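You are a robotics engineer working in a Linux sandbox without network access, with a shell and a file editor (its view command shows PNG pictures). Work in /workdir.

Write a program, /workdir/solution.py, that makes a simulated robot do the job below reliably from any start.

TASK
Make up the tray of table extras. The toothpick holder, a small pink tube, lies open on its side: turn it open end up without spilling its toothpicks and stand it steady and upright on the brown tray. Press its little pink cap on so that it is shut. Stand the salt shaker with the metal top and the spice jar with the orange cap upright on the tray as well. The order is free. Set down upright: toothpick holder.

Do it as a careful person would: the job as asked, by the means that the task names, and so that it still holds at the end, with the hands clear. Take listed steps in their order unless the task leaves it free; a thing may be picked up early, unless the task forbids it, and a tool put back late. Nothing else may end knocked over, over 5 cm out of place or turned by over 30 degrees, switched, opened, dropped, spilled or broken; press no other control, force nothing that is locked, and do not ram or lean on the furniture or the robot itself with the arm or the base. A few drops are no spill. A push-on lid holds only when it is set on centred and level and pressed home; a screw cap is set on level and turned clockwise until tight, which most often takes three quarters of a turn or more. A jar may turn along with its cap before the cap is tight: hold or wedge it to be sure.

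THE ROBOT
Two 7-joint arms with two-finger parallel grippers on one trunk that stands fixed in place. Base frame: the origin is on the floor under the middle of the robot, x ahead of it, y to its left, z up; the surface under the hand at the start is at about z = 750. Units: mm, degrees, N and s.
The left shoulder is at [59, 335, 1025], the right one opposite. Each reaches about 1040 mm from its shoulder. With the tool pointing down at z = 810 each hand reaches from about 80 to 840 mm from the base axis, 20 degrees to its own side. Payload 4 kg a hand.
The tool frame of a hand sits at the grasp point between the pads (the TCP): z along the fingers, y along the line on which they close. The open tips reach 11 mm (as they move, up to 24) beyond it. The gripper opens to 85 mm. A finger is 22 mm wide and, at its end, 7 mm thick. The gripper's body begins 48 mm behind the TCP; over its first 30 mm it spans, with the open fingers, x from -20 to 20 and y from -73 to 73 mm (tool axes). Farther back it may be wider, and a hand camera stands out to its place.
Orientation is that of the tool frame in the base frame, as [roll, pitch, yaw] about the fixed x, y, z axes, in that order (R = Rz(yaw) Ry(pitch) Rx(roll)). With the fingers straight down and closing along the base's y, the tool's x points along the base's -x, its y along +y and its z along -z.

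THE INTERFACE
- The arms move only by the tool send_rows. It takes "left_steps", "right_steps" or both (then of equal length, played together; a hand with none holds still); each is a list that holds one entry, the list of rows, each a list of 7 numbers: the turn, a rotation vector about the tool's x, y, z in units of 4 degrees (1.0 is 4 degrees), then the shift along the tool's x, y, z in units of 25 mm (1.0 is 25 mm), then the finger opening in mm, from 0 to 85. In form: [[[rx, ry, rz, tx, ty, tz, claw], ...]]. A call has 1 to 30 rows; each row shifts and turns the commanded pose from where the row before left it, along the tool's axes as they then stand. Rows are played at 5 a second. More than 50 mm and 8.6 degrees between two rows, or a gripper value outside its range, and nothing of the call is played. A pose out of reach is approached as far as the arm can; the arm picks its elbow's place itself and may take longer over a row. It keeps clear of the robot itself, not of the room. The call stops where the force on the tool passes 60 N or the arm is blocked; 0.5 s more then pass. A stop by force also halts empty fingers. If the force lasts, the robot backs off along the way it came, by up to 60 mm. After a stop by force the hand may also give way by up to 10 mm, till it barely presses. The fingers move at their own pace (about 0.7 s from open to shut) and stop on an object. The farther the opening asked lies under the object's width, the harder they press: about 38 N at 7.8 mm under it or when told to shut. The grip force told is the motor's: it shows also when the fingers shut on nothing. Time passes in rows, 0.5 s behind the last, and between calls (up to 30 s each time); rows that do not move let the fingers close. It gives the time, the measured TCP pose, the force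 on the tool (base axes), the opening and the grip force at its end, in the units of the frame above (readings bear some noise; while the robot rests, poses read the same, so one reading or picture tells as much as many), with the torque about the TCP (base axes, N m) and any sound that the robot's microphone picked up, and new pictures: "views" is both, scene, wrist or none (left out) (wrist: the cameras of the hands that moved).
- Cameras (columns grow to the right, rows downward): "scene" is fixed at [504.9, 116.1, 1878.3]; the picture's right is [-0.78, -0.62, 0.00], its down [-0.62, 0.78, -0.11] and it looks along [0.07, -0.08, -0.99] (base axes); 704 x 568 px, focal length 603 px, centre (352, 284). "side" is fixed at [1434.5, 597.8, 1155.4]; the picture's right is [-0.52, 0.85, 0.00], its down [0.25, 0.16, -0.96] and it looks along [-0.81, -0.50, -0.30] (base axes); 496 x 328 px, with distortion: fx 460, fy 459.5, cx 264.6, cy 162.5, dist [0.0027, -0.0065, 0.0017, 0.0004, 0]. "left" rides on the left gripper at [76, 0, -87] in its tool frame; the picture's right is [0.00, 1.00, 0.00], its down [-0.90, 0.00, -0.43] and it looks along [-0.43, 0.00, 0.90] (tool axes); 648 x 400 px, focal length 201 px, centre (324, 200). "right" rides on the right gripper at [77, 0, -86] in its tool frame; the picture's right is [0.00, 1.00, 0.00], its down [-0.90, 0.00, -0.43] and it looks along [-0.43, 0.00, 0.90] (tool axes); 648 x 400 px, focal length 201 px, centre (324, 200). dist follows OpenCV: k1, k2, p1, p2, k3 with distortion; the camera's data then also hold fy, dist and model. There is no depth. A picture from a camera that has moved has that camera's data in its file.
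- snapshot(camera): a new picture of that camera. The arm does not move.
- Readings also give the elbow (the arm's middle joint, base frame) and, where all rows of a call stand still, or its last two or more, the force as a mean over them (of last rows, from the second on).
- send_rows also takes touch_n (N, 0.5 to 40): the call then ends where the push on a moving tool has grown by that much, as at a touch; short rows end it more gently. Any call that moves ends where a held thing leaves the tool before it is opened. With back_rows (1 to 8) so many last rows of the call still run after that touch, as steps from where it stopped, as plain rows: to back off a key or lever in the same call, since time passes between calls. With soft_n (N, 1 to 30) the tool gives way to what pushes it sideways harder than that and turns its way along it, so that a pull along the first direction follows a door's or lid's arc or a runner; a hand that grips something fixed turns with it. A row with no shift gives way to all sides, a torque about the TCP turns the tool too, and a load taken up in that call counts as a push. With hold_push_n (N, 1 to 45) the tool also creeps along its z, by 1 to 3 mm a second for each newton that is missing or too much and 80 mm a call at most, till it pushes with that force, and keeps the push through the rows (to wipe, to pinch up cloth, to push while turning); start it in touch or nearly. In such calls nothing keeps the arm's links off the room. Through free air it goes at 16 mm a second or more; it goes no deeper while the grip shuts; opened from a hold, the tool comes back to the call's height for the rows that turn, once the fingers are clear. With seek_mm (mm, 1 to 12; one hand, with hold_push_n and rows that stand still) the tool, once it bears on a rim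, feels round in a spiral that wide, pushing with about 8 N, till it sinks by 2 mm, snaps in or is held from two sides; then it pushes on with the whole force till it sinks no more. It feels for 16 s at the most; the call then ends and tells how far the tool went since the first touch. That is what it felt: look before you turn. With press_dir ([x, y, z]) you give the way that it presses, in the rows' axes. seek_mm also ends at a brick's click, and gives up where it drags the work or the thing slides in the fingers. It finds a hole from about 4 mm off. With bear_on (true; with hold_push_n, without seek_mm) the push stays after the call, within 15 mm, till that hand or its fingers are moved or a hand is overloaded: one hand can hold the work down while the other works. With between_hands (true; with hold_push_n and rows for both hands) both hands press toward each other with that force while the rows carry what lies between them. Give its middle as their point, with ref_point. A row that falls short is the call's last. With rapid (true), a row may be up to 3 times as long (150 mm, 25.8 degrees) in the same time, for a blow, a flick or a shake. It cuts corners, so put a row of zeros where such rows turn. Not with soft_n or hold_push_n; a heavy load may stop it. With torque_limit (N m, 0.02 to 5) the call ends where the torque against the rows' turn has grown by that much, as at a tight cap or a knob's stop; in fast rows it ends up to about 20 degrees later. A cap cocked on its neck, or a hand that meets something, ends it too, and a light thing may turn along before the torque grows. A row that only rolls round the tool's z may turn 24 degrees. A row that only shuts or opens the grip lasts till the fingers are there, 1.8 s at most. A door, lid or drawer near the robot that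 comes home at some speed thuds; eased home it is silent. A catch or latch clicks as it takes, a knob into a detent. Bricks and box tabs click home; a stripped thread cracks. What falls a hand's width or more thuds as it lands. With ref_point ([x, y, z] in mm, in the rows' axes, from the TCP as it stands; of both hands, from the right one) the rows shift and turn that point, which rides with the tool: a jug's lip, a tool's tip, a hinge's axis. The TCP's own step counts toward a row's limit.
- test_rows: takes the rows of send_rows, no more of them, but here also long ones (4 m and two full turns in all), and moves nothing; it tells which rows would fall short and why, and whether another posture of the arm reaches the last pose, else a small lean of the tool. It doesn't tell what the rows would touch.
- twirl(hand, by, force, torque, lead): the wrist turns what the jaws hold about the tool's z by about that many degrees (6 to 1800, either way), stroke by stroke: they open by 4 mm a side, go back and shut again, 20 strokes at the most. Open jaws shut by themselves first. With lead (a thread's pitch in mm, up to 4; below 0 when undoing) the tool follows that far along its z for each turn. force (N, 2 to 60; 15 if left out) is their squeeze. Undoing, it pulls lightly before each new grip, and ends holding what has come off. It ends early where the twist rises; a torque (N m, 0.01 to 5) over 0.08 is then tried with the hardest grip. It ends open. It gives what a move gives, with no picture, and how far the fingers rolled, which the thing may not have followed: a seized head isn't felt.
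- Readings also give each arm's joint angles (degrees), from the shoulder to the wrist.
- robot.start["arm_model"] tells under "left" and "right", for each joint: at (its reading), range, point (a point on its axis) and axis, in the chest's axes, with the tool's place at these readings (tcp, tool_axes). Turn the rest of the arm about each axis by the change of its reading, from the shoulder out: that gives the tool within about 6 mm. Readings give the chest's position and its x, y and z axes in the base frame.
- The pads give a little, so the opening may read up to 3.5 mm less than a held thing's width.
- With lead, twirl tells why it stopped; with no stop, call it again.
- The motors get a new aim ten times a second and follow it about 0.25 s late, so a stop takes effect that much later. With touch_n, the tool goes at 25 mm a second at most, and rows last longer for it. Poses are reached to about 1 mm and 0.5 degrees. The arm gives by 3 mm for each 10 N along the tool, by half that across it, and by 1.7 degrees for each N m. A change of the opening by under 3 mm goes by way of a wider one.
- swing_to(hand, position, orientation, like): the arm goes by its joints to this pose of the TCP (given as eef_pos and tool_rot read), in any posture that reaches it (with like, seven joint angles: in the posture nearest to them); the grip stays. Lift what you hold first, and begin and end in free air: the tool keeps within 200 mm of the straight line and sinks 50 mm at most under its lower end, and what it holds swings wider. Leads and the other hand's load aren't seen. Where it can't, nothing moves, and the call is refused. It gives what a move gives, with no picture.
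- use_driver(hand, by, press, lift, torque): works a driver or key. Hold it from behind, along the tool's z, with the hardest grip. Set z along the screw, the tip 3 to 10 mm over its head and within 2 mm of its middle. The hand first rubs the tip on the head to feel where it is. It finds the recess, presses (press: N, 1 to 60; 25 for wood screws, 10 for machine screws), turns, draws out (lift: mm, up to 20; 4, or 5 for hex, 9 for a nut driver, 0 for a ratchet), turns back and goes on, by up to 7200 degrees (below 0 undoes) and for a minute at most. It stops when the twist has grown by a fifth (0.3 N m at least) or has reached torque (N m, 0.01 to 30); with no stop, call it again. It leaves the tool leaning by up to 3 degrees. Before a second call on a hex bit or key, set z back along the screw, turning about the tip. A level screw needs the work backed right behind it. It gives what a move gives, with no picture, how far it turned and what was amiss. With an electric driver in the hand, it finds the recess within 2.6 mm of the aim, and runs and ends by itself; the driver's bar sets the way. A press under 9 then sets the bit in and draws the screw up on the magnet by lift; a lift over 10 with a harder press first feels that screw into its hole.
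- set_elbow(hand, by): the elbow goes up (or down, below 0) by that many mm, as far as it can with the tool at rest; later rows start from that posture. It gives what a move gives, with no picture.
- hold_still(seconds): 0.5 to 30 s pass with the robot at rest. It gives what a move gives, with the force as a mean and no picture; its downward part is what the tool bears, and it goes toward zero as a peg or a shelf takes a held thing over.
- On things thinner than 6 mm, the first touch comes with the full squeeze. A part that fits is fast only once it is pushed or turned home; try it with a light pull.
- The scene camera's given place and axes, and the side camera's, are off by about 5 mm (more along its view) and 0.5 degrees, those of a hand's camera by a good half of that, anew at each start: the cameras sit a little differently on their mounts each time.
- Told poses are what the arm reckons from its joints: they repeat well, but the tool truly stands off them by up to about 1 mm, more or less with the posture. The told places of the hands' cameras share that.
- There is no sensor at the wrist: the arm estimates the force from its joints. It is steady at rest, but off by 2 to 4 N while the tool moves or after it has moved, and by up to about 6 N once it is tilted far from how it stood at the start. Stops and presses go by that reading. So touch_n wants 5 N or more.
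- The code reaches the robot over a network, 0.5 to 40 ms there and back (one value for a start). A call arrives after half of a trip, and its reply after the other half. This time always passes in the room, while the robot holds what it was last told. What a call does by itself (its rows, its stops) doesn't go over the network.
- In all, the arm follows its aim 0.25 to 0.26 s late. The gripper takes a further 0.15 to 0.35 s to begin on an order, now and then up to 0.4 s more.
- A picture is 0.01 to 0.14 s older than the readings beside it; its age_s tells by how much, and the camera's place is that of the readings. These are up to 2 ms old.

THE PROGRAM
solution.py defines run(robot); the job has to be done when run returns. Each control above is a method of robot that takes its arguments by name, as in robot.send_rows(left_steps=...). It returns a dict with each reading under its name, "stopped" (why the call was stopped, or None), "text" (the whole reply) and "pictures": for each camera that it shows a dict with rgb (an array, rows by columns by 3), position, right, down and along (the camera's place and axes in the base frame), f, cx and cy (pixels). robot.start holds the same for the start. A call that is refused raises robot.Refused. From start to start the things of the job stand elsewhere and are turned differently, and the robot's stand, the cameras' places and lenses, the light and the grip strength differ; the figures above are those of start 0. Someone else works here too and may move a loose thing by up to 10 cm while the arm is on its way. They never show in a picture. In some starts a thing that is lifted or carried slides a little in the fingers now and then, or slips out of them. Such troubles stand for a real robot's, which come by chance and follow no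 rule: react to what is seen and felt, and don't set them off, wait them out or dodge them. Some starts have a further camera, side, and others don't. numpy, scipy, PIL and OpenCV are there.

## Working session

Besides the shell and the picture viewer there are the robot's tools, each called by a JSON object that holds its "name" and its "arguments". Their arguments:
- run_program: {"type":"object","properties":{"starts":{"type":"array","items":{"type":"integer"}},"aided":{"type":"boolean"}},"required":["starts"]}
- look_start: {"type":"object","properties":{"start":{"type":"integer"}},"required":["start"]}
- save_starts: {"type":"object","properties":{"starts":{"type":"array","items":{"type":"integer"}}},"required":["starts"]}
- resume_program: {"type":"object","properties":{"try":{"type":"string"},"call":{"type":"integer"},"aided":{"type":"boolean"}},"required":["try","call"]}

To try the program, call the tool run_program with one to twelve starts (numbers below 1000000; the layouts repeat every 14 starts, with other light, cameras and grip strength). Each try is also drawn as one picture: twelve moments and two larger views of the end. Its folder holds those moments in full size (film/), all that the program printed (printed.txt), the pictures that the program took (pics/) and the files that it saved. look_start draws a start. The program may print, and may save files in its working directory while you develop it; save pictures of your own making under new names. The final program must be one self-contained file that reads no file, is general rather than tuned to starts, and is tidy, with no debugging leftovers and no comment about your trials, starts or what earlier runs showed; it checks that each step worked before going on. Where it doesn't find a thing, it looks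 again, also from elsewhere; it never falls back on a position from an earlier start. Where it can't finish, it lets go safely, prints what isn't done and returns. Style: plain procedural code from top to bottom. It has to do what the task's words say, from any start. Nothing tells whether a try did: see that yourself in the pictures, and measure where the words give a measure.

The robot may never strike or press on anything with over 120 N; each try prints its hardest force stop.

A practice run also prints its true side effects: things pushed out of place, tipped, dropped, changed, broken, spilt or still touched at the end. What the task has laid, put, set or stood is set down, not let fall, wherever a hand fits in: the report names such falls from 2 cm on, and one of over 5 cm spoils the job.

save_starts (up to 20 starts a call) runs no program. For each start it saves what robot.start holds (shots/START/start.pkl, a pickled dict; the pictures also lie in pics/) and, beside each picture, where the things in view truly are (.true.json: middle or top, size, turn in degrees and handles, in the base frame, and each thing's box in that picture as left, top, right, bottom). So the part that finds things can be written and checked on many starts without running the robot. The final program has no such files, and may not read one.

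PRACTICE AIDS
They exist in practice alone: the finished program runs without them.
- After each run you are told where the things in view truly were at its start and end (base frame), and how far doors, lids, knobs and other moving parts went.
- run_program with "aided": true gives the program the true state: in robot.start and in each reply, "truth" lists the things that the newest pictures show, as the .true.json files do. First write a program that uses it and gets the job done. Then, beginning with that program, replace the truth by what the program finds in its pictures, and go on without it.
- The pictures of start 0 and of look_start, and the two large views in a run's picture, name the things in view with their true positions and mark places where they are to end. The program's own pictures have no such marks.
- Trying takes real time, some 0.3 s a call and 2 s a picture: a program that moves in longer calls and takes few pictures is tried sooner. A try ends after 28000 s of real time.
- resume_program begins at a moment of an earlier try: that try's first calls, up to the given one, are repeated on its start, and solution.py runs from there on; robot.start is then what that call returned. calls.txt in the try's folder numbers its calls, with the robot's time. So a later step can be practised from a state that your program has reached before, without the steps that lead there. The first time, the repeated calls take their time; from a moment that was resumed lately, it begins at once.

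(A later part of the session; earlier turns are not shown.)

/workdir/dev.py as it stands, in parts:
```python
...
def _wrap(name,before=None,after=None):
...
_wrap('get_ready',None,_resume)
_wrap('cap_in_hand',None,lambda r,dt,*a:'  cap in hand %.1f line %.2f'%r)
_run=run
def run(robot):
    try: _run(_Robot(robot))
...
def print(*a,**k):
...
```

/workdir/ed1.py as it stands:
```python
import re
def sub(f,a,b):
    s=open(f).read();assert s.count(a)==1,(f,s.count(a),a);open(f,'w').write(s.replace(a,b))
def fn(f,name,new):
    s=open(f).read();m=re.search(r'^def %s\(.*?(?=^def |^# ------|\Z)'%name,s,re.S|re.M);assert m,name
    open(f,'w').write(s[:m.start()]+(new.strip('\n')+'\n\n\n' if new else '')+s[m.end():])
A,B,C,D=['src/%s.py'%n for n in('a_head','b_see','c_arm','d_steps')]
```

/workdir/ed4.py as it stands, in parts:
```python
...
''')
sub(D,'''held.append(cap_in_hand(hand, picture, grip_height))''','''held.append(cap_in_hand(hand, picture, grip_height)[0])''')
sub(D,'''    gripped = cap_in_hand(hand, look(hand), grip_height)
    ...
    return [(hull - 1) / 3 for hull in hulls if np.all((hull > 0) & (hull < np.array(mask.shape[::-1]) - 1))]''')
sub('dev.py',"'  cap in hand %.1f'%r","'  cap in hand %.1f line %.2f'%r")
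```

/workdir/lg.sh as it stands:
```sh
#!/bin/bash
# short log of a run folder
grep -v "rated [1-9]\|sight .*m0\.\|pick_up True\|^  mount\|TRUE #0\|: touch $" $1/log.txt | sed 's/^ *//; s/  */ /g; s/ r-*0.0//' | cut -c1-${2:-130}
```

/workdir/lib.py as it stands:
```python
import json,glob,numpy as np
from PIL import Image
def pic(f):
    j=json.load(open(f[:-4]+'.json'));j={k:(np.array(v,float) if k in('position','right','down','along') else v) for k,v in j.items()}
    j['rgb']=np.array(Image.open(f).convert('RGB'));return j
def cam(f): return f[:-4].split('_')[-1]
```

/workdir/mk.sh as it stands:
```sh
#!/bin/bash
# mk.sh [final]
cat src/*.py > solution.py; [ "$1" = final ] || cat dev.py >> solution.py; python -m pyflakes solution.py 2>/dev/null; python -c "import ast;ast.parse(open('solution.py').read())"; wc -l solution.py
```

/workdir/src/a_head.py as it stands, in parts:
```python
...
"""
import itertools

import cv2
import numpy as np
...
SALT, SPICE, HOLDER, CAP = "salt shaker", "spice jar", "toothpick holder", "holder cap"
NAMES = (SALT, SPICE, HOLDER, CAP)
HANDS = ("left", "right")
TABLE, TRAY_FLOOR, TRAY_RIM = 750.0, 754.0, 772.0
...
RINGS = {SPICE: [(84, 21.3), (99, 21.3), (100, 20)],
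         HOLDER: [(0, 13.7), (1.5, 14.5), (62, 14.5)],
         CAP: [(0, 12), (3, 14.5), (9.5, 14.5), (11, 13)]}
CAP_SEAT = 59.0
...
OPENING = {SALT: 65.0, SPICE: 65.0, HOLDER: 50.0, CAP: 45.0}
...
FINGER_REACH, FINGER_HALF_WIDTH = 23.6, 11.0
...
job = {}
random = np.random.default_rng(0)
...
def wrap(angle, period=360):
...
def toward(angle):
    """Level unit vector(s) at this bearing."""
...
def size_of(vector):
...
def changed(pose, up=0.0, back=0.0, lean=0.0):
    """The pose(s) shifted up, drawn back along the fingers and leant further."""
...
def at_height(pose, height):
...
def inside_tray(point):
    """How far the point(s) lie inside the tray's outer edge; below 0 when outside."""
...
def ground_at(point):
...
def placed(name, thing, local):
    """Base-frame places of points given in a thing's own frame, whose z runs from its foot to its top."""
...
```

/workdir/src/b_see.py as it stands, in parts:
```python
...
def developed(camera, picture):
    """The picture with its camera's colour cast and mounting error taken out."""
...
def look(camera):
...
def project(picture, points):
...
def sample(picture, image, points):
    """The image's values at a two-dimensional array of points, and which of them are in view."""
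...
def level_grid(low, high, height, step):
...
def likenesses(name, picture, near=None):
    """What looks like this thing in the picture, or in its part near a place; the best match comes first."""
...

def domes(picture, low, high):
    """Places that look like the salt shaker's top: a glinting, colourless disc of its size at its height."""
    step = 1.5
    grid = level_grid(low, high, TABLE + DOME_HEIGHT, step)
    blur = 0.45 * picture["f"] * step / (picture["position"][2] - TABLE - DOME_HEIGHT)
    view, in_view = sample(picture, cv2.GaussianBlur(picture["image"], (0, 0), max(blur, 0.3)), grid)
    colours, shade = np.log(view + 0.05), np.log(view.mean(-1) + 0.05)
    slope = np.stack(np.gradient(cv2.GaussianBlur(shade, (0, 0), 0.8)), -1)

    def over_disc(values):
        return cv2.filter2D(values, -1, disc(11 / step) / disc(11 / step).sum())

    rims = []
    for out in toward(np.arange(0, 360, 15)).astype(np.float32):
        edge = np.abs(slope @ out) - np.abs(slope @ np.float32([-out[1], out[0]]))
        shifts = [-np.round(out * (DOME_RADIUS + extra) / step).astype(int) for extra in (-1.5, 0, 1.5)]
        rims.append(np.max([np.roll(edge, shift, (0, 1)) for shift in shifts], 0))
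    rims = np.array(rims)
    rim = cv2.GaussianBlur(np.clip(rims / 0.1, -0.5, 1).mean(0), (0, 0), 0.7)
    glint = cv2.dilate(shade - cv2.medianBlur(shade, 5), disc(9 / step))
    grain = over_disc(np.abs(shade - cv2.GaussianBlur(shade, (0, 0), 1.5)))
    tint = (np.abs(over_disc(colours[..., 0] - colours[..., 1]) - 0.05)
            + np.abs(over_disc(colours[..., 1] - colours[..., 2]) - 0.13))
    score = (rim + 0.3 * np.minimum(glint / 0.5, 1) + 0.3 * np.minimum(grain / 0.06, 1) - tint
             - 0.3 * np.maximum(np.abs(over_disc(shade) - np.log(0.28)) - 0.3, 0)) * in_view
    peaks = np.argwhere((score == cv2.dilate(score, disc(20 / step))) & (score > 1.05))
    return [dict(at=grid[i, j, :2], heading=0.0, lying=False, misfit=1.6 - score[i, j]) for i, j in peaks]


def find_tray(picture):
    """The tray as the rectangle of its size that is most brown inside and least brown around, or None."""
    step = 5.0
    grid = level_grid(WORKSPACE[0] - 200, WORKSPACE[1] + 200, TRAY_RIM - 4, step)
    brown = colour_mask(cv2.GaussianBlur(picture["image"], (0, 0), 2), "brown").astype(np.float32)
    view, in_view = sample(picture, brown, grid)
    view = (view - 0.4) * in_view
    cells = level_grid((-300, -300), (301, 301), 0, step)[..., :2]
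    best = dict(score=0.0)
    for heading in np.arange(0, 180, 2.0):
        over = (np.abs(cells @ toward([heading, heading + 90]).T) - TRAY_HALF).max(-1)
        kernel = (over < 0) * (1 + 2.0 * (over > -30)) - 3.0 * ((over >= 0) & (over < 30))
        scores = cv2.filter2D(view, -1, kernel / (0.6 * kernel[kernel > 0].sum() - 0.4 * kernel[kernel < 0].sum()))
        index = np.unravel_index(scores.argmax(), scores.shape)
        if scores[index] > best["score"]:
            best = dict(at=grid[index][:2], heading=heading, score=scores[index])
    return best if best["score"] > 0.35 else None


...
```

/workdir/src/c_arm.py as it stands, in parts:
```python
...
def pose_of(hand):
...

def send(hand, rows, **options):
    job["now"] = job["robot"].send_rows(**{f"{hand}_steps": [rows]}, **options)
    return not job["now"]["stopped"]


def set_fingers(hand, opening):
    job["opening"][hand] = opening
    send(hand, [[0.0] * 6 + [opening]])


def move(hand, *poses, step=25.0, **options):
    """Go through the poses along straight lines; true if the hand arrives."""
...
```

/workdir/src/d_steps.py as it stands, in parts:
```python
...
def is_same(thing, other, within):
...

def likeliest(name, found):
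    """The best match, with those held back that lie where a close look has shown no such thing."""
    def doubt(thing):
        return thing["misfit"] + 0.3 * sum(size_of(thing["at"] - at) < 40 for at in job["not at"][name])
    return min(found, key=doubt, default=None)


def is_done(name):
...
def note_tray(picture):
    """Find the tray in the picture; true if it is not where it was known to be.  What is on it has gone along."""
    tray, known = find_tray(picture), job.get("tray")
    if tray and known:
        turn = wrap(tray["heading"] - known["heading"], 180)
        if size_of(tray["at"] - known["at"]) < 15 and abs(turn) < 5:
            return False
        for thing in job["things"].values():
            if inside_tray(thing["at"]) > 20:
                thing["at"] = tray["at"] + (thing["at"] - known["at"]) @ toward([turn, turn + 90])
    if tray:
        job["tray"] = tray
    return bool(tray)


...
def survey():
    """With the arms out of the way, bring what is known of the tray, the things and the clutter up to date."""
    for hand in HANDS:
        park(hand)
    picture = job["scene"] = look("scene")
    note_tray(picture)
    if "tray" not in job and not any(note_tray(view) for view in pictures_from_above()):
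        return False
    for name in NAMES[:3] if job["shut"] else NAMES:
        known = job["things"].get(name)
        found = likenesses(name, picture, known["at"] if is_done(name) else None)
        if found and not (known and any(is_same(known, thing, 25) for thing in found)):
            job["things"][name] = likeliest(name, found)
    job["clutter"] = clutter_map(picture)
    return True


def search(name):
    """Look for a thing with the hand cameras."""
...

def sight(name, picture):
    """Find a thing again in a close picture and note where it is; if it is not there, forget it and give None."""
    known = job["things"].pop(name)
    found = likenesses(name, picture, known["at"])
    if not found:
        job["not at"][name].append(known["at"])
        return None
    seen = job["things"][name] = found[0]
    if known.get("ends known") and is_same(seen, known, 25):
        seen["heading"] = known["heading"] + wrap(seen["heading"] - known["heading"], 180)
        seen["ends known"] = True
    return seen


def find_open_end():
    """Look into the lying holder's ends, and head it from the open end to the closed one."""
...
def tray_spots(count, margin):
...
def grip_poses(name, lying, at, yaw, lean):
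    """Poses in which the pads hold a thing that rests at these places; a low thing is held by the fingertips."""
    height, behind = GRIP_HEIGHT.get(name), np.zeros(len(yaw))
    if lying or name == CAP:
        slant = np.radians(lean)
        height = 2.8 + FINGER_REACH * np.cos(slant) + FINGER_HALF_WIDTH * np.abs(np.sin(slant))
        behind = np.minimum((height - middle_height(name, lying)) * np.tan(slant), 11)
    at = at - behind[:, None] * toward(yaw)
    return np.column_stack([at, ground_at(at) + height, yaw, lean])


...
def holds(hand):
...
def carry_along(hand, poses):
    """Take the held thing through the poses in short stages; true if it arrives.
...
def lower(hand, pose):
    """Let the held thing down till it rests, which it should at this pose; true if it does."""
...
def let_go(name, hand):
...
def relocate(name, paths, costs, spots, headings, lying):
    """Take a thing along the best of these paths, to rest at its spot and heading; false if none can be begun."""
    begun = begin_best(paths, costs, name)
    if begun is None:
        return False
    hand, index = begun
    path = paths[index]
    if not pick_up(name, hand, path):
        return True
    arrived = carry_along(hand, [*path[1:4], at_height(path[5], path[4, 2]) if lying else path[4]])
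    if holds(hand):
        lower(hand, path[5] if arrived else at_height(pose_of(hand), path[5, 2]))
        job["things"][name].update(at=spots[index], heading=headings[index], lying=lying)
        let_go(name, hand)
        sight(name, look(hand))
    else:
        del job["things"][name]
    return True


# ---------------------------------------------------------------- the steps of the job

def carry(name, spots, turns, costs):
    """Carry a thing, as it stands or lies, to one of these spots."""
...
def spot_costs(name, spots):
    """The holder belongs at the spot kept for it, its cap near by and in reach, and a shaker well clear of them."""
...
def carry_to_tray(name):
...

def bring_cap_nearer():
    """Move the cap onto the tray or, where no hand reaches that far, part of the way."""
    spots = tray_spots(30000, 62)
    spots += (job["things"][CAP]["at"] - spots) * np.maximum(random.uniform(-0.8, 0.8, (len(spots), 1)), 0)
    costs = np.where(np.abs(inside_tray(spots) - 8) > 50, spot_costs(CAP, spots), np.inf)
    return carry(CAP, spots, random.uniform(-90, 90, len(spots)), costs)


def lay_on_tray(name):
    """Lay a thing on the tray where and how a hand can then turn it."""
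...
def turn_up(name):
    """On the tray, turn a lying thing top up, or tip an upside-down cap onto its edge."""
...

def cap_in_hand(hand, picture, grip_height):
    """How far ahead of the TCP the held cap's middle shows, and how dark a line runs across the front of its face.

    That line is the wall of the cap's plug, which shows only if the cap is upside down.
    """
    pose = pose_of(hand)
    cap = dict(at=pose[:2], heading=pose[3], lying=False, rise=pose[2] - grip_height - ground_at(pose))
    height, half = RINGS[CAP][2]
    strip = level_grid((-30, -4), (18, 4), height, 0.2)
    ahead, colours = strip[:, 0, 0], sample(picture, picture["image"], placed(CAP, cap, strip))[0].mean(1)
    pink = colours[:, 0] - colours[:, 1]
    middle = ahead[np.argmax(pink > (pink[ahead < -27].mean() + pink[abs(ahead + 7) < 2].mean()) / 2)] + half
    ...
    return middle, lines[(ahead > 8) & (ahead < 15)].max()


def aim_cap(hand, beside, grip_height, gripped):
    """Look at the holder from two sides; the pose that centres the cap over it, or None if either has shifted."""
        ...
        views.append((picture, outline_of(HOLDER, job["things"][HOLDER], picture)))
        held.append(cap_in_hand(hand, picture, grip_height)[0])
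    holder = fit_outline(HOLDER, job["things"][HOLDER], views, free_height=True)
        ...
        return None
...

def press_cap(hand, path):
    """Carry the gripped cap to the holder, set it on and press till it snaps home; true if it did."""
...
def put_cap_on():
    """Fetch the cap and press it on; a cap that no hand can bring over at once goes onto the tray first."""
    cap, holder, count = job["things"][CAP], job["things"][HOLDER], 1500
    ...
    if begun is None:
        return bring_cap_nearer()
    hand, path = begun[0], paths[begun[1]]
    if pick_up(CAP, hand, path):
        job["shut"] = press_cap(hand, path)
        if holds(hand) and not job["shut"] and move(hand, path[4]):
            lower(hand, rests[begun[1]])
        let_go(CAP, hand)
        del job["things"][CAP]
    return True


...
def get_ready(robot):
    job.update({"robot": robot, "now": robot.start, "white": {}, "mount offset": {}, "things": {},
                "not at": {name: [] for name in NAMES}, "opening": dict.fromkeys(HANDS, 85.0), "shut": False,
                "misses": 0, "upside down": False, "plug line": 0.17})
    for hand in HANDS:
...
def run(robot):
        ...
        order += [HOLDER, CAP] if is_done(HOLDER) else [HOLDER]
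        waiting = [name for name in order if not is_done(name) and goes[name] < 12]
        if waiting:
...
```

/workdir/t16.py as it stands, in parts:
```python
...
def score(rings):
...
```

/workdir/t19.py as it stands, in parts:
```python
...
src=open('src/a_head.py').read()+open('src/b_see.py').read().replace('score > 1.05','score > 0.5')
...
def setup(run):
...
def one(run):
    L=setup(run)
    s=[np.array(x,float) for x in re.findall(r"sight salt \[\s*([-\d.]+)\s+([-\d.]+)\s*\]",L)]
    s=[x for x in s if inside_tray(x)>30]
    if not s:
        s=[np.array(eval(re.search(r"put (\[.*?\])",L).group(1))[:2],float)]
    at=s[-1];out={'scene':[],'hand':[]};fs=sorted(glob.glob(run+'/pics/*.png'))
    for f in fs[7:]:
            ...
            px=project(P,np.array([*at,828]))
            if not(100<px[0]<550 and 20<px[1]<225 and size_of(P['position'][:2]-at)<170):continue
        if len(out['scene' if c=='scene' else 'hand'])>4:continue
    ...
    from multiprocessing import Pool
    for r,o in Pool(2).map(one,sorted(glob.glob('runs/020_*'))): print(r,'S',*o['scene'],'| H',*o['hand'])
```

```bash
cd /workdir && cat > t20.py <<'EOF'
import t19,re
from t19 import *
s2=src[src.index('def domes'):src.index('def find_tray')].replace('misfit=1.6 - score[i, j])','misfit=1.6 - score[i, j],c=[rim[i,j],glint[i,j],grain[i,j],tint[i,j],over_disc(shade)[i,j]-np.log(.28),over_disc(colours[...,0]-colours[...,1])[i,j],over_disc(colours[...,1]-colours[...,2])[i,j]])')
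exec(s2,t19.__dict__);domes=t19.domes
def two(run):
    L=setup(run)
    s=[x for x in [np.array(x,float) for x in re.findall(r"sight salt \[\s*([-\d.]+)\s+([-\d.]+)\s*\]",L)] if inside_tray(x)>30] or [np.array(eval(re.search(r"put (\[.*?\])",L).group(1))[:2],float)]
    at=s[-1];G=[];Bd=[]
    for f in sorted(glob.glob(run+'/pics/*.png'))[7:]:
        c=cam(f)
        if c in('side','scene'):continue
        P=developed(c,pic(f));px=project(P,np.array([*at,828]))
        if not(100<px[0]<550 and 20<px[1]<225 and size_of(P['position'][:2]-at)<170):continue
        D=[d for d in domes(P,at-160,at+160) if inside_tray(d['at'])>25]
        G+=[[1.6-d['misfit'],*d['c']] for d in D if size_of(d['at']-at)<16][:1];Bd+=[[1.6-d['misfit'],*d['c']] for d in D if size_of(d['at']-at)>30 and d['misfit']<.85]
    return G,Bd
from multiprocessing import Pool
R=Pool(2).map(two,sorted(glob.glob('runs/020_*')))
for k,n in((0,'true'),(1,'false')):
    X=np.array([x for r in R for x in r[k]]);print(n,len(X),'score rim glint grain tint shade rg gb');print(np.percentile(X,[0,10,50,90,100],0))
EOF
python t20.py
```

```text
true 61 score rim glint grain tint shade rg gb
[[0.94 0.37 0.41 0.06 0.01 0.01 0.02 0.06]
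 [0.99 0.42 0.51 0.08 0.01 0.07 0.04 0.1 ]
 [1.22 0.63 0.67 0.1  0.02 0.17 0.04 0.11]
 [1.39 0.82 0.86 0.13 0.05 0.28 0.06 0.13]
 [1.43 0.87 0.99 0.14 0.08 0.53 0.06 0.14]]
false 46 score rim glint grain tint shade rg gb
[[ 0.75  0.3   0.15  0.05  0.07 -1.11  0.01  0.01]
 [ 0.76  0.36  0.25  0.06  0.07 -0.7   0.02  0.02]
 [ 0.81  0.46  0.39  0.09  0.1  -0.32  0.05  0.04]
 [ 0.88  0.52  0.53  0.11  0.15  0.02  0.17  0.14]
 [ 0.92  0.61  0.77  0.13  0.2   0.59  0.2   0.19]]
```

```bash
cd /workdir && cp -r src src_v2 && cat > e1.py <<'EOF'
from ed1 import *
# salt on the tray
sub(B,'''    score = (rim + 0.3 * np.minimum(glint / 0.5, 1) + 0.3 * np.minimum(grain / 0.06, 1) - tint
             - 0.3 * np.maximum(np.abs(over_disc(shade) - np.log(0.28)) - 0.3, 0)) * in_view
''','''    score = (rim + 0.3 * np.minimum(glint / 0.5, 1) + 0.3 * np.minimum(grain / 0.06, 1) - tint
             - 0.3 * np.maximum(np.abs(over_disc(shade) - np.log(0.28)) - 0.3, 0)) * in_view
    if "tray" in job:
        score += (inside_tray(grid) > 35) * np.maximum(0.3 - 3 * tint, 0)
''')
fn(D,'likeliest','''
def doubts(name, thing):
    """How often a close look has shown that the thing does not rest like this."""
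    return sum(is_same(thing, mistake, 35) for mistake in job["mistakes"][name])


def likeliest(name, found):
    return min(found, key=lambda thing: thing["misfit"] + 0.3 * doubts(name, thing))
''')
sub(D,'''        if found and not (known and any(is_same(known, thing, 25) for thing in found)):
            job["things"][name] = likeliest(name, found)
''','''        if known and any(is_same(known, thing, 25) for thing in found):
            continue
        found = [thing for thing in found if not (known and doubts(name, thing))]
        if found:
            job["things"][name] = likeliest(name, found)
''')
fn(D,'sight','''
def sight(name, picture):
    """Find a thing again in a close picture and note where it is; if it is not there, forget it and give None."""
    known = job["things"].pop(name)
    found = likenesses(name, picture, known["at"])
    if not (found and is_same(found[0], known, 25)):
        job["mistakes"][name].append(known)
    elif known.get("ends known"):
        heading = known["heading"] + wrap(found[0]["heading"] - known["heading"], 180)
        found[0].update({"heading": heading, "ends known": True})
    if found:
        job["things"][name] = found[0]
    return job["things"].get(name)
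''')
fn(C,'send','''
def send(hand, rows, **options):
    """Play rows and listen for the cap; true if they ran to their end."""
    try:
        job["now"] = job["robot"].send_rows(**{f"{hand}_steps": [rows]}, **options)
    except job["robot"].Refused:
        return False
    job["heard"] += re.findall(r"\\b(snap|pop)\\b", job["now"]["text"])
    return not job["now"]["stopped"]
''')
sub(A,'import itertools\n','import itertools\nimport re\n')
sub(D,'height = 2.8 + FINGER_REACH','height = 3.5 + FINGER_REACH')
fn(D,'cap_in_hand','''
def cap_in_hand(hand, picture, grip_height):
    """How far ahead of the TCP the held cap's middle is, going by where its rear edge shows."""
    pose = pose_of(hand)
    cap = dict(at=pose[:2], heading=pose[3], lying=False, rise=pose[2] - grip_height - ground_at(pose))
    height, half = RINGS[CAP][2]
    strip = level_grid((-30, -4), (0, 4), height, 0.2)
    ahead, colours = strip[:, 0, 0], sample(picture, picture["image"], placed(CAP, cap, strip))[0].mean(1)
    pink = colours[:, 0] - colours[:, 1]
    return ahead[np.argmax(pink > (pink[ahead < -27].mean() + pink[abs(ahead + 7) < 2].mean()) / 2)] + half
''')
sub(D,'held.append(cap_in_hand(hand, picture, grip_height)[0])','held.append(cap_in_hand(hand, picture, grip_height))')
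fn(D,'press_cap','''
def snapped():
    return job["heard"][-1:] == ["snap"]


def press_with_fingertips(hand):
    """Let go of the cap that sits in the holder's mouth and press on its top; if it does not snap, grip it again."""
    seated, above = pose_of(hand), changed(pose_of(hand), up=18)
    set_fingers(hand, OPENING[CAP])
    move(hand, above)
    for force in (16, 28):
        if not snapped():
            set_fingers(hand, 0.0)
            move(hand, changed(seated, up=-5), step=1.0, touch_n=force)
            move(hand, above)
    if not snapped():
        set_fingers(hand, OPENING[CAP])
        move(hand, changed(seated, up=2.5), step=3, touch_n=8)
        set_fingers(hand, 0.0)


def press_cap(hand, path):
    """Carry the gripped cap to the holder, set it on and press till it snaps home; true if it did."""
    job["heard"] = []
    grip_height = pose_of(hand)[2] - ground_at(pose_of(hand))
    gripped = cap_in_hand(hand, look(hand), grip_height)
    home = TRAY_FLOOR + CAP_SEAT + grip_height
    beside, clear = path[4], at_height(path[4], home + 16)
    if not carry_along(hand, path[1:5]):
        return False
    for _ in range(3):
        aim = aim_cap(hand, beside, grip_height, gripped)
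        if aim is None:
            return False
        aim[:2] += 1.8 * (job["misses"] > 0) * toward(137 * job["misses"])
        if move(hand, clear, at_height(aim, clear[2]), step=12) and move(hand, at_height(aim, home + 10)):
            move(hand, at_height(aim, home - 12), step=1.0, touch_n=16)
            if holds(hand) and not snapped() and pose_of(hand)[2] < home + 1.5:
                press_with_fingertips(hand)
            if snapped():
                return True
            job["misses"] += holds(hand)
        move(hand, at_height(pose_of(hand), clear[2]), clear, beside, step=12)
    return False
''')
sub(D,'''        job["shut"] = press_cap(hand, path)
        if holds(hand) and not job["shut"] and move(hand, path[4]):
            lower(hand, rests[begun[1]])
        let_go(CAP, hand)
        del job["things"][CAP]
    return True
''','''        if not press_cap(hand, path):
            if holds(hand) and move(hand, path[4]):
                lower(hand, rests[begun[1]])
            job["cap fell"] |= not holds(hand)
        let_go(CAP, hand)
        del job["things"][CAP]
        job["shut"] = snapped()
    return True
''')
sub(D,'''        return bring_cap_nearer()
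''','''        return False
''')
fn(D,'bring_cap_nearer','''
def bring_nearer(name):
    """Move a thing to a better place on the tray or, where no hand reaches that far, part of the way."""
    spots = tray_spots(30000, 62)
    spots += (job["things"][name]["at"] - spots) * np.maximum(random.uniform(-0.8, 0.8, (len(spots), 1)), 0)
    costs = np.where(np.abs(inside_tray(spots) - 8) > 50, spot_costs(name, spots), np.inf)
    return carry(name, spots, random.uniform(-90, 90, len(spots)), costs)
''')
sub(D,'''    """Fetch the cap and press it on; a cap that no hand can bring over at once goes onto the tray first."""''','''    """Fetch the cap and press it on; false if no hand can bring it over in one go."""''')
fn(D,'advance','''
def upside_down():
    """Whether the cap has failed to go in so often that it must be the wrong way up, as it may be after a fall."""
    return job["misses"] >= (3 if job["cap fell"] else 9)


def advance(name):
    """Take a thing one step nearer to how it has to end; false if no way to do so is found."""
    if name not in job["things"] and not search(name):
        return False
    thing = job["things"][name]
    if not (thing["lying"] or name == CAP and upside_down()):
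        return is_done(name) or (put_cap_on() if name == CAP else carry_to_tray(name)) or bring_nearer(name)
    if name == HOLDER and not thing.get("ends known") and not find_open_end():
        return False
    return turn_up(name) or lay_on_tray(name) or bring_nearer(name)
''')
sub(D,'''    else:
        del job["things"][name]
    return True
''','''    else:
        del job["things"][name]
        job["cap fell"] |= name == CAP
    if name == CAP and lying:
        job["misses"] = 0
    return True
''')
sub(D,'''"not at": {name: [] for name in NAMES}, "opening": dict.fromkeys(HANDS, 85.0), "shut": False,
                "misses": 0, "upside down": False, "plug line": 0.17})''','''"mistakes": {name: [] for name in NAMES}, "opening": dict.fromkeys(HANDS, 85.0), "heard": [],
                "shut": False, "misses": 0, "cap fell": False})''')
sub(D,'goes[name] < 12','goes[name] < 16')
sub('dev.py',"'  cap in hand %.1f line %.2f'%r","'  cap in hand %.1f'%r")
sub('dev.py',"_run=run\n","_wrap('press_with_fingertips',lambda h:'  FINGERTIPS from %s'%pose_of(h))\n_wrap('bring_nearer',lambda n:'  NEARER')\n_run=run\n")
EOF
python e1.py && ./mk.sh && python t19.py | cut -c1-130; grep -h "heard" runs/*/log.txt | grep -o "'[^']*heard[^']*'" | sort | uniq -c
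```

```text
1212 solution.py
020_start10 S 0.00/0.00 0.00/0.00 0.00/0.79 0.00/0.77 0.00/0.77 | H 0.00/0.77 1.36/0.87 1.38/0.61
020_start11 S 1.59/0.00 1.62/0.60 1.61/0.59 1.61/0.58 1.60/0.58 | H 1.49/0.96 1.55/0.96 1.40/0.83 1.62/0.00
020_start12 S 1.48/0.00 1.49/0.00 1.48/0.00 1.46/0.53 1.53/0.71 | H 1.59/0.00 1.36/0.98
020_start13 S 0.00/0.00 1.52/0.00 1.51/0.00 1.51/0.00 1.50/0.00 | H 1.45/0.78 1.26/0.81 1.50/0.64 1.18/0.86 1.18/0.81
020_start19 S 1.57/0.00 1.57/0.00 1.56/0.00 1.54/0.80 1.54/0.81 | H 1.26/0.87 1.67/0.84 1.25/0.58 1.57/0.76 1.27/0.79
020_start2 S 1.66/0.00 1.66/0.98 1.66/0.96 1.67/0.93 1.65/0.93 | H 1.44/0.93 1.55/1.01 1.42/0.77 1.48/0.00
020_start5 S 1.55/0.00 1.54/0.70 1.54/0.75 1.53/0.76 1.54/0.78 | H 1.58/0.88 1.30/0.92
020_start6 S 1.48/0.00 1.43/0.58 1.46/0.61 1.45/0.58 1.45/0.58 | H 1.34/0.85 1.71/0.78 1.41/0.78 1.70/0.71 1.34/0.68
020_start7 S 1.58/0.00 1.60/0.00 1.57/0.00 1.59/0.00 1.58/0.00 | H 1.20/0.81 1.48/0.79 1.48/0.69 1.52/0.89 1.51/0.75
020_start8 S 1.56/0.00 1.56/0.00 1.55/0.00 1.55/0.00 1.54/0.00 | H 1.56/0.81 1.30/0.85 1.35/0.79 1.70/0.00
020_start9 S 1.42/0.00 1.44/0.00 1.41/0.00 1.41/0.80 1.45/0.80 | H 1.29/0.86 1.34/0.74
      1 'heard: pop'
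     12 'heard: snap'
```

{"name": "run_program", "arguments": {"starts": [6], "aided": true}}

```text
start 6: the program ran to its end; ended at 382 s after 207 calls; force stops 0; side effects: none; picture: runs/022_start6/film.png
truly, at the start (base frame, mm): toothpick holder middle [379.0, -161.0, 764.0], turned -45.0 degrees; canteen tray middle [460.0, 189.0, 761.0], turned -177.0 degrees; salt shaker middle [797.0, 11.0, 794.0], turned -166.0 degrees; spice jar middle [850.0, 229.0, 800.0], turned 72.0 degrees; jug lid middle [582.0, -402.0, 970.0], turned 28.0 degrees; curry plate middle [396.0, -317.0, 764.0], turned -50.0 degrees; water jug middle [560.0, -414.0, 859.0], turned 28.0 degrees; holder cap middle [560.0, -140.0, 755.0], turned -90.0 degrees; tumbler middle [630.0, 495.0, 796.0], turned -90.0 degrees; mug middle [765.0, 475.0, 797.0], turned 110.0 degrees; lid middle [850.0, 229.0, 844.0], turned 72.0 degrees; chicken scrap middle [730.0, -232.0, 765.0], turned -117.0 degrees
truly, at the end (base frame, mm): toothpick holder middle [437.0, 114.0, 785.0], turned -37.0 degrees; canteen tray middle [460.0, 189.0, 761.0], turned -177.0 degrees; salt shaker middle [610.0, 120.0, 798.0], turned -179.0 degrees; spice jar middle [592.0, 257.0, 804.0], turned -6.0 degrees; holder cap middle [437.0, 114.0, 819.0], turned -38.0 degrees
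END #207 t382 cpu 49 True misses 0
```

```bash
cd /workdir && ./lg.sh runs/022_start6 120; wc -l solution.py; grep -c "def press_with_fingertips" solution.py
```

```text
tray [460. 185.] h4 m0.92
#9 t24 ADVANCE salt [794.5 8.5] h0 m0.03
INHAND #16 salt [-6.6 -0.2 8.6] tilt 0 w 38.5 at [796. 11. 794.]
#32 t65 ADVANCE spice [847.6 226.2] h1 m0.44
INHAND #40 spice [-2.5 0.2 13.2] tilt 0 w 42.9 at [850. 229. 801.]
#56 t108 ADVANCE holder [ 376.4 -162.6] LYING h224 m0.41
mouth_shade h225 1.22
#62 swing_to REFUSED it found no way there; nothing moved
mouth_shade h404 0.65
INHAND #74 holder [-0.3 -0. 18.1] tilt 90 w 28.8 at [ 379. -161. 765.]
#93 t182 ADVANCE holder [414.7 143.3] LYING h428 m0.32
#95 swing_to REFUSED it found no way there; nothing moved
#96 swing_to REFUSED it found no way there; nothing moved
#97 swing_to REFUSED it found no way there; nothing moved
#97 t186 SWING FAILED
#98 swing_to REFUSED it found no way there; nothing moved
#99 swing_to REFUSED it found no way there; nothing moved
#100 swing_to REFUSED it found no way there; nothing moved
#100 t186 SWING FAILED
INHAND #109 holder [-0.3 0.5 14. ] tilt 90 w 28.8 at [414. 143. 768.]
#126 t236 ADVANCE holder [437.6 114.5] LYING h500 m0.28
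INHAND #135 holder [-3.4 0.3 15.9] tilt 90 w 28.8 at [439. 114. 769.]
#153 t280 ADVANCE cap [ 558.1 -141.2] h1 m0.22
INHAND #162 cap [ 0.8 -0. 21.9] tilt 0 w 28.8 at [ 560. -140. 756.]
cap in hand -0.1
cap in hand -0.5
cap in hand -0.7
#178 t318 aim [437.5 115.7 811.1 231.1 0. ] holder [437.6 115.8] h411 m0.23
#181 t326 send_rows l [438.5 114.6 840.8] F [0.9, -1.0, 0.5] w 28.8 stopped in row 20 (left hand): touch ['heard: snap']
#187 t338 INSPECT
mouth_shade h413 0.97
END #207 t382 cpu 49 True misses 0
1212 solution.py
1
```

{"name": "run_program", "arguments": {"starts": [7,12,16,20,22,23,24,25], "aided": true}}

```text
start 7: the program ran to its end; ended at 583 s after 280 calls; force stops 0; side effects: salt tipped; picture: runs/023_start7/film.png
truly, at the start (base frame, mm): toothpick holder middle [821.0, 111.0, 764.0], turned 135.0 degrees; canteen tray middle [704.0, -191.0, 761.0], turned 6.0 degrees; salt shaker middle [214.0, 102.0, 794.0], turned -143.0 degrees; spice jar middle [327.0, -37.0, 800.0], turned 64.0 degrees; jug lid middle [617.0, 353.0, 970.0], turned -152.0 degrees; water jug middle [640.0, 364.0, 859.0], turned -152.0 degrees; chicken scrap middle [449.0, 209.0, 767.0], turned 110.0 degrees; lid middle [327.0, -37.0, 844.0], turned 64.0 degrees; chicken bone middle [455.0, 189.0, 766.0], turned 38.0 degrees; chicken scrap middle [470.0, 182.0, 765.0], turned 63.0 degrees; chicken scrap middle [428.0, 195.0, 765.0], turned 75.0 degrees; bread plate middle [425.0, 205.0, 764.0], turned 100.0 degrees; serving spoon middle [383.0, 207.0, 780.0], turned 56.0 degrees; flatbread piece middle [435.0, 192.0, 758.0]; jug lid middle [549.0, 520.0, 997.0], turned -178.0 degrees; potato piece middle [373.0, 397.0, 777.0], turned 52.0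 degrees
truly, at the end (base frame, mm): toothpick holder middle [659.0, -144.0, 785.0], turned 105.0 degrees; canteen tray middle [704.0, -191.0, 761.0], turned 6.0 degrees; salt shaker middle [519.0, -5.0, 769.0], turned -39.0 degrees; spice jar middle [849.0, -227.0, 804.0], turned -5.0 degrees; jug lid middle [549.0, 520.0, 997.0], turned -178.0 degrees; underplate middle [348.0, 391.0, 764.0], turned 110.0 degrees
Not done: the salt shaker is not upright on the tray.
END #280 t583 cpu 125 True misses 0

start 12: the program ran to its end; ended at 484 s after 277 calls; force stops 0; side effects: none; picture: runs/023_start12/film.png
truly, at the start (base frame, mm): toothpick holder middle [821.0, 111.0, 764.0], turned 135.0 degrees; canteen tray middle [691.0, -162.0, 761.0], turned 90.0 degrees; salt shaker middle [581.0, 171.0, 794.0], turned 131.0 degrees; spice jar middle [226.0, -142.0, 800.0], turned -65.0 degrees; jug lid middle [617.0, 353.0, 970.0], turned -152.0 degrees; serving spoon middle [383.0, 207.0, 780.0], turned 56.0 degrees; chicken bone middle [455.0, 189.0, 766.0], turned 38.0 degrees; chicken scrap middle [428.0, 195.0, 765.0], turned 75.0 degrees; chicken scrap middle [449.0, 209.0, 767.0], turned 110.0 degrees; chicken scrap middle [470.0, 182.0, 765.0], turned 63.0 degrees; bread plate middle [425.0, 205.0, 764.0], turned 100.0 degrees; flatbread piece middle [435.0, 192.0, 758.0]; lid middle [226.0, -142.0, 844.0], turned -65.0 degrees; water jug middle [640.0, 364.0, 859.0], turned -152.0 degrees; jug lid middle [549.0, 520.0, 997.0], turned -178.0 degrees; chicken piece middle [342.0, 378.0, 777.0], turned 130.0 degrees
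truly, at the end (base frame, mm): toothpick holder middle [633.0, -87.0, 785.0], turned -57.0 degrees; canteen tray middle [691.0, -162.0, 761.0], turned 90.0 degrees; salt shaker middle [767.0, -302.0, 798.0], turned 170.0 degrees; spice jar middle [624.0, -304.0, 804.0], turned -134.0 degrees; jug lid middle [549.0, 520.0, 997.0], turned -178.0 degrees; tub lid middle [275.0, 600.0, 754.0], turned 98.0 degrees; chicken piece middle [343.0, 416.0, 776.0], turned 152.0 degrees; food tub middle [351.0, 395.0, 788.0], turned 129.0 degrees; chicken piece middle [342.0, 378.0, 777.0], turned 130.0 degrees; potato piece middle [373.0, 397.0, 777.0], turned 52.0 degrees; underplate middle [348.0, 391.0, 764.0], turned 110.0 degrees
END #277 t484 cpu 55 True misses 0

start 16: the program ran to its end; ended at 443 s after 226 calls; force stops 0; side effects: none; picture: runs/023_start16/film.png
truly, at the start (base frame, mm): toothpick holder middle [429.0, -161.0, 764.0], turned -45.0 degrees; canteen tray middle [505.0, 202.0, 761.0], turned 82.0 degrees; salt shaker middle [781.0, 38.0, 794.0], turned 65.0 degrees; spice jar middle [940.0, 239.0, 800.0], turned -173.0 degrees; holder cap middle [610.0, -140.0, 755.0], turned -90.0 degrees; jug lid middle [632.0, -402.0, 970.0], turned 28.0 degrees; curry plate middle [446.0, -317.0, 764.0], turned -50.0 degrees; water jug middle [610.0, -414.0, 859.0], turned 28.0 degrees; chicken scrap middle [780.0, -232.0, 765.0], turned -117.0 degrees; chicken bone middle [795.0, -239.0, 766.0], turned -142.0 degrees; chicken scrap middle [801.0, -259.0, 767.0], turned -70.0 degrees; flatbread piece middle [815.0, -242.0, 758.0]; chicken scrap middle [822.0, -245.0, 765.0], turned -105.0 degrees; bread plate middle [825.0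, -255.0, 764.0], turned -80.0 degrees; tumbler middle [680.0, 495.0, 796.0], turned -90.0 degrees; serving spoon middle [867.0, -257.0, 780.0], turned -125.0 degrees
truly, at the end (base frame, mm): toothpick holder middle [486.0, 85.0, 785.0], turned -45.0 degrees; canteen tray middle [505.0, 202.0, 761.0], turned 82.0 degrees; salt shaker middle [573.0, 343.0, 798.0], turned 87.0 degrees; spice jar middle [539.0, 259.0, 804.0], turned -118.0 degrees; holder cap middle [486.0, 85.0, 819.0], turned -44.0 degrees
Not done: the spice jar is not upright on the tray.
END #226 t443 cpu 92 True misses 0

start 20: the program ran to its end; ended at 396 s after 209 calls; force stops 0; side effects: none; picture: runs/023_start20/film.png
truly, at the start (base frame, mm): toothpick holder middle [379.0, -161.0, 764.0], turned -45.0 degrees; canteen tray middle [460.0, 189.0, 761.0], turned -177.0 degrees; salt shaker middle [797.0, 11.0, 794.0], turned -166.0 degrees; spice jar middle [850.0, 229.0, 800.0], turned 72.0 degrees; jug lid middle [582.0, -402.0, 970.0], turned 28.0 degrees; curry plate middle [396.0, -317.0, 764.0], turned -50.0 degrees; water jug middle [560.0, -414.0, 859.0], turned 28.0 degrees; holder cap middle [560.0, -140.0, 755.0], turned -90.0 degrees; tumbler middle [630.0, 495.0, 796.0], turned -90.0 degrees; lid middle [850.0, 229.0, 844.0], turned 72.0 degrees; mug middle [765.0, 475.0, 797.0], turned 110.0 degrees; chicken scrap middle [730.0, -232.0, 765.0], turned -117.0 degrees; yoghurt plate middle [396.0, -505.0, 764.0], turned -15.0 degrees; chicken bone middle [745.0, -239.0, 766.0], turned -142.0 degrees
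truly, at the end (base frame, mm): toothpick holder middle [466.0, 152.0, 785.0], turned -115.0 degrees; canteen tray middle [460.0, 189.0, 761.0], turned -177.0 degrees; salt shaker middle [605.0, 257.0, 798.0], turned -94.0 degrees; spice jar middle [612.0, 112.0, 804.0], turned 80.0 degrees
END #209 t396 cpu 48 True misses 0

start 22: the program ran to its end; ended at 354 s after 192 calls; force stops 0; side effects: none; picture: runs/023_start22/film.png
truly, at the start (base frame, mm): toothpick holder middle [429.0, -161.0, 764.0], turned -45.0 degrees; canteen tray middle [548.0, 138.0, 761.0], turned -99.0 degrees; salt shaker middle [860.0, -83.0, 794.0], turned -143.0 degrees; spice jar middle [972.0, -82.0, 800.0], turned 146.0 degrees; jug lid middle [632.0, -402.0, 970.0], turned 28.0 degrees; water jug middle [610.0, -414.0, 859.0], turned 28.0 degrees; curry plate middle [446.0, -317.0, 764.0], turned -50.0 degrees; holder cap middle [610.0, -140.0, 755.0], turned -90.0 degrees; yoghurt plate middle [446.0, -505.0, 764.0], turned -15.0 degrees; jug lid middle [701.0, -570.0, 997.0], turned 2.0 degrees; tumbler middle [680.0, 495.0, 796.0], turned -90.0 degrees; chicken scrap middle [780.0, -232.0, 765.0], turned -117.0 degrees; water jug middle [679.0, -571.0, 869.0], turned 2.0 degrees; chicken bone middle [795.0, -239.0, 766.0], turned -142.0 degrees; chicken scrap middle [801.0, -259.0, 767.0], turned -70.0 degrees; mug middle [815.0, 475.0, 797.0], turned 110.0 degrees
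truly, at the end (base frame, mm): toothpick holder middle [613.0, -1.0, 785.0], turned -59.0 degrees; canteen tray middle [548.0, 138.0, 761.0], turned -99.0 degrees; salt shaker middle [647.0, 267.0, 798.0], turned -158.0 degrees; spice jar middle [482.0, 235.0, 804.0], turned -139.0 degrees
END #192 t354 cpu 37 True misses 1

start 23: the program ran to its end; ended at 453 s after 240 calls; force stops 0; side effects: none; picture: runs/023_start23/film.png
truly, at the start (base frame, mm): toothpick holder middle [379.0, -111.0, 764.0], turned -45.0 degrees; canteen tray middle [440.0, 182.0, 761.0], turned 101.0 degrees; salt shaker middle [680.0, 131.0, 794.0], turned -16.0 degrees; spice jar middle [957.0, 62.0, 800.0], turned 29.0 degrees; jug lid middle [582.0, -352.0, 970.0], turned 28.0 degrees; water jug middle [560.0, -364.0, 859.0], turned 28.0 degrees; holder cap middle [560.0, -90.0, 755.0], turned -90.0 degrees; curry plate middle [396.0, -267.0, 764.0], turned -50.0 degrees; chicken scrap middle [730.0, -182.0, 765.0], turned -117.0 degrees; chicken bone middle [745.0, -189.0, 766.0], turned -142.0 degrees; chicken scrap middle [751.0, -209.0, 767.0], turned -70.0 degrees; tumbler middle [630.0, 545.0, 796.0], turned -90.0 degrees; flatbread piece middle [765.0, -192.0, 758.0]; chicken scrap middle [772.0, -195.0, 765.0], turned -105.0 degrees; jug lid middle [651.0, -520.0, 997.0], turned 2.0 degrees; bread plate middle [775.0, -205.0, 764.0], turned -80.0 degrees
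truly, at the end (base frame, mm): toothpick holder middle [548.0, 72.0, 785.0], turned -55.0 degrees; canteen tray middle [440.0, 182.0, 761.0], turned 101.0 degrees; salt shaker middle [488.0, 342.0, 798.0], turned -30.0 degrees; spice jar middle [401.0, 27.0, 804.0], turned -55.0 degrees; lid middle [401.0, 27.0, 848.0], turned -55.0 degrees
END #240 t453 cpu 49 True misses 1

start 24: the program ran to its end; ended at 373 s after 204 calls; force stops 0; side effects: none; picture: runs/023_start24/film.png
truly, at the start (base frame, mm): toothpick holder middle [479.0, -161.0, 764.0], turned -45.0 degrees; canteen tray middle [543.0, 204.0, 761.0], turned -85.0 degrees; salt shaker middle [969.0, -44.0, 794.0], turned -71.0 degrees; spice jar middle [987.0, 81.0, 800.0], turned -62.0 degrees; jug lid middle [682.0, -402.0, 970.0], turned 28.0 degrees; curry plate middle [496.0, -317.0, 764.0], turned -50.0 degrees; water jug middle [660.0, -414.0, 859.0], turned 28.0 degrees; holder cap middle [660.0, -140.0, 755.0], turned -90.0 degrees; yoghurt plate middle [496.0, -505.0, 764.0], turned -15.0 degrees; chicken scrap middle [830.0, -232.0, 765.0], turned -117.0 degrees; chicken bone middle [845.0, -239.0, 766.0], turned -142.0 degrees; jug lid middle [751.0, -570.0, 997.0], turned 2.0 degrees; chicken scrap middle [851.0, -259.0, 767.0], turned -70.0 degrees; tumbler middle [730.0, 495.0, 796.0], turned -90.0 degrees; flatbread piece middle [865.0, -242.0, 758.0]
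truly, at the end (base frame, mm): toothpick holder middle [491.0, 88.0, 785.0], turned -45.0 degrees; canteen tray middle [543.0, 204.0, 761.0], turned -85.0 degrees; salt shaker middle [565.0, 324.0, 798.0], turned -3.0 degrees; spice jar middle [631.0, 230.0, 804.0], turned 22.0 degrees; holder cap middle [491.0, 88.0, 819.0], turned 45.0 degrees
END #204 t373 cpu 37 True misses 0

start 25: the program ran to its end; ended at 360 s after 190 calls; force stops 0; side effects: none; picture: runs/023_start25/film.png
truly, at the start (base frame, mm): toothpick holder middle [429.0, -211.0, 764.0], turned -45.0 degrees; canteen tray middle [626.0, 93.0, 761.0], turned 8.0 degrees; salt shaker middle [722.0, -139.0, 794.0], turned 142.0 degrees; spice jar middle [904.0, 240.0, 800.0], turned -92.0 degrees; holder cap middle [610.0, -190.0, 755.0], turned -90.0 degrees; curry plate middle [446.0, -367.0, 764.0], turned -50.0 degrees; jug lid middle [632.0, -452.0, 970.0], turned 28.0 degrees; water jug middle [610.0, -464.0, 859.0], turned 28.0 degrees; chicken scrap middle [780.0, -282.0, 765.0], turned -117.0 degrees; chicken bone middle [795.0, -289.0, 766.0], turned -142.0 degrees; chicken scrap middle [801.0, -309.0, 767.0], turned -70.0 degrees; flatbread piece middle [815.0, -292.0, 758.0]; chicken scrap middle [822.0, -295.0, 765.0], turned -105.0 degrees; bread plate middle [825.0, -305.0, 764.0], turned -80.0 degrees; tumbler middle [680.0, 445.0, 796.0], turned -90.0 degrees; lid middle [904.0, 240.0, 844.0], turned -92.0 degrees
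truly, at the end (base frame, mm): toothpick holder middle [528.0, 14.0, 785.0], turned -59.0 degrees; canteen tray middle [626.0, 93.0, 761.0], turned 8.0 degrees; salt shaker middle [760.0, 191.0, 798.0], turned -155.0 degrees; spice jar middle [777.0, 31.0, 804.0], turned -156.0 degrees
END #190 t360 cpu 38 True misses 2
```

```bash
cd /workdir; head -32 runs/023_start7/log.txt | sed 's/^ *//; s/  */ /g' | cut -c1-190; echo ----; grep -n "spice\|INSPECT\|SEARCH" runs/023_start16/log.txt | sed 's/  */ /g' | cut -c1-120 | head -30
```

```text
TRUE #0 t0 holder 821 111 764 90 y 135.0
TRUE #0 t0 tray 704 -191 761 0 y 6.0
TRUE #0 t0 salt 214 102 794 0 y -143.0
TRUE #0 t0 spice 327 -37 800 0 y 64.0
mount {'left': array([ 1.3, -0.9, 0.3]), 'right': array([ 1. , 0.3, -1.5]), 'scene': array([ 0.5, 4.2, -0.9])}
tray [ 700. -195.] h6 m0.93 r0.0
#9 t24 ADVANCE salt [209.5 101.5] h0 m0.20 r0.0
rated 294 ok 3.5s cost 23.9 r q[32, 8, -33, 94, -11, 61, 40] pick [210, 102, 804, 101, 24] put [711, -271, 808, 12, 24] lift 34
#12 t35 sight salt [211.5 102. ] h0 m0.26 r0.0
#14 t37 sight salt [212. 101.] h0 m0.37 r0.0
INHAND #16 salt [-3.9 0.6 9.9] tilt 0 w 38.8 at [213. 102. 794.]
#16 t42 pick_up True [212.5 101.5 804.6 101. 23.5] w 38.8
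TRUE #21 t46 salt 357 104 792 52 y -163.0
TRUE #21 t46 cap 640 90 755 0 y 90.0
#22 t47 send_rows r [337.8 65.3 857.3] F [0.4, -3.4, 2.1] w 0.0 stopped in row 2 (right hand): the held thing left the tool 
TRUE #22 t47 salt 461 35 769 93 y 137.0
TRUE #23 t48 salt 519 -5 769 93 y -39.0
#26 t53 ADVANCE spice [325. -37.7] h46 m0.54 r-0.0
rated 355 ok 3.6s cost 14.0 r q[2, 9, -23, 98, -32, 75, 96] pick [325, -38, 814, 113, 34] put [850, -224, 818, 40, 34] lift 34
#30 t67 sight spice [326.5 -36.9] h-3 m0.77 r-0.0
#32 t70 sight spice [326.9 -36.8] h43 m0.85 r-0.0
INHAND #34 spice [-8.3 1.1 11. ] tilt 0 w 42.0 at [329. -36. 800.]
#34 t74 pick_up True [327.6 -35.8 813.7 112.9 34. ] w 42.0
INHAND #35 spice [-11.1 0.9 12.8] tilt 1 w 41.6 at [328. -39. 831.]
INHAND #38 spice [-13. 0.7 14.4] tilt 2 w 41.6 at [426. -74. 829.]
#52 t95 send_rows r [ 850.4 -225.1 823. ] F [1.2, -3.2, 0.8] w 41.6 stopped in row 21 (right hand): touch 
#53 t96 send_rows r [ 850.3 -224.5 822.5] F [0.2, -2.7, 1.2] w 41.6 stopped in row 7 (right hand): touch 
#56 t99 sight spice [ 850.6 -226.4] h44 m0.43 r-0.0
#59 t106 ADVANCE salt [527.5 20.5] h0 m0.20 r0.0
rated 374 ok 3.6s cost 15.9 l q[-12, 45, -58, 61, -2, 81, 77] pick [528, 20, 804, -110, 40] put [784, -177, 808, -38, 40] lift 34
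#63 t119 sight salt None
#63 t119 pick_up False [ 527.6 20.9 894.2 -110.1 40.6] w 65.2
----
4: TRUE #0 t0 spice 940 239 800 0 y -173.0
18:#41 t73 ADVANCE spice [940.5 242.3] h-2 m0.43 r-0.0
20: #44 t83 sight spice [938.3 239. ] h-2 m0.81 r-0.0
21: #46 t86 sight spice [938.6 239.1] h44 m0.84 r-0.0
22: INHAND #48 spice [-9.5 0. 10. ] tilt 0 w 41.2 at [940. 240. 800.]
25: #67 t112 sight spice [550.7 299.1] LYING h65 m1.58 r0.0
26:#71 t122 ADVANCE spice [550.7 299.1] LYING h65 m1.58 r0.0
33:#72 t122 ADVANCE spice [550.7 299.1] LYING h65 m1.58 r0.0
40:#73 t122 ADVANCE spice [550.7 299.1] LYING h65 m1.58 r0.0
47:#74 t122 ADVANCE spice [550.7 299.1] LYING h65 m1.58 r0.0
54:#75 t122 ADVANCE spice [550.7 299.1] LYING h65 m1.58 r0.0
61:#76 t122 ADVANCE spice [550.7 299.1] LYING h65 m1.58 r0.0
68:#77 t122 ADVANCE spice [550.7 299.1] LYING h65 m1.58 r0.0
75:#78 t122 ADVANCE spice [550.7 299.1] LYING h65 m1.58 r0.0
135:#215 t420 INSPECT
141:Not done: the spice jar is not upright on the tray.
```

```bash
cd /workdir && rm -f v/m.png; ls runs/023_start16/pics/*.png | head -14 | xargs -n1 basename | tr '\n' ' '; ls runs/023_start7/pics/*.png | head -24 | xargs -n1 basename | tr '\n' ' '; sed -n 16,24p runs/023_start7/calls.txt | cut -c1-200; ls runs/023_start7/film
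```

```text
000_left.png 000_right.png 000_scene.png 000_side.png 014_scene.png 018_right.png 020_right.png 048_right.png 052_scene.png 056_left.png 059_left.png 084_left.png 089_scene.png 090_scene.png 000_left.png 000_right.png 000_scene.png 000_side.png 012_scene.png 016_right.png 018_right.png 033_scene.png 039_right.png 041_right.png 070_right.png 074_scene.png 079_left.png 084_scene.png 089_left.png 094_scene.png 098_right.png 101_scene.png 105_right.png 108_scene.png 112_right.png 115_scene.png 118_right.png 122_scene.png 16 41.5 s send_rows
17 42.4 s send_rows
18 43.3 s send_rows
19 44.2 s send_rows
20 45.1 s send_rows
21 46.0 s send_rows
22 47.0 s send_rows
23 48.1 s send_rows
24 50.6 s send_rows
00_0s.png
01_40s.png
02_73s.png
03_106s.png
04_151s.png
05_197s.png
06_256s.png
07_324s.png
08_423s.png
09_490s.png
10_553s.png
11_583s.png
```

```bash
cd /workdir && python mont.py v/m.png 2 1 runs/023_start16/pics/084_left.png runs/023_start7/pics/079_left.png runs/023_start7/pics/012_scene.png runs/023_start7/pics/033_scene.png
```

```text
(no output)
```

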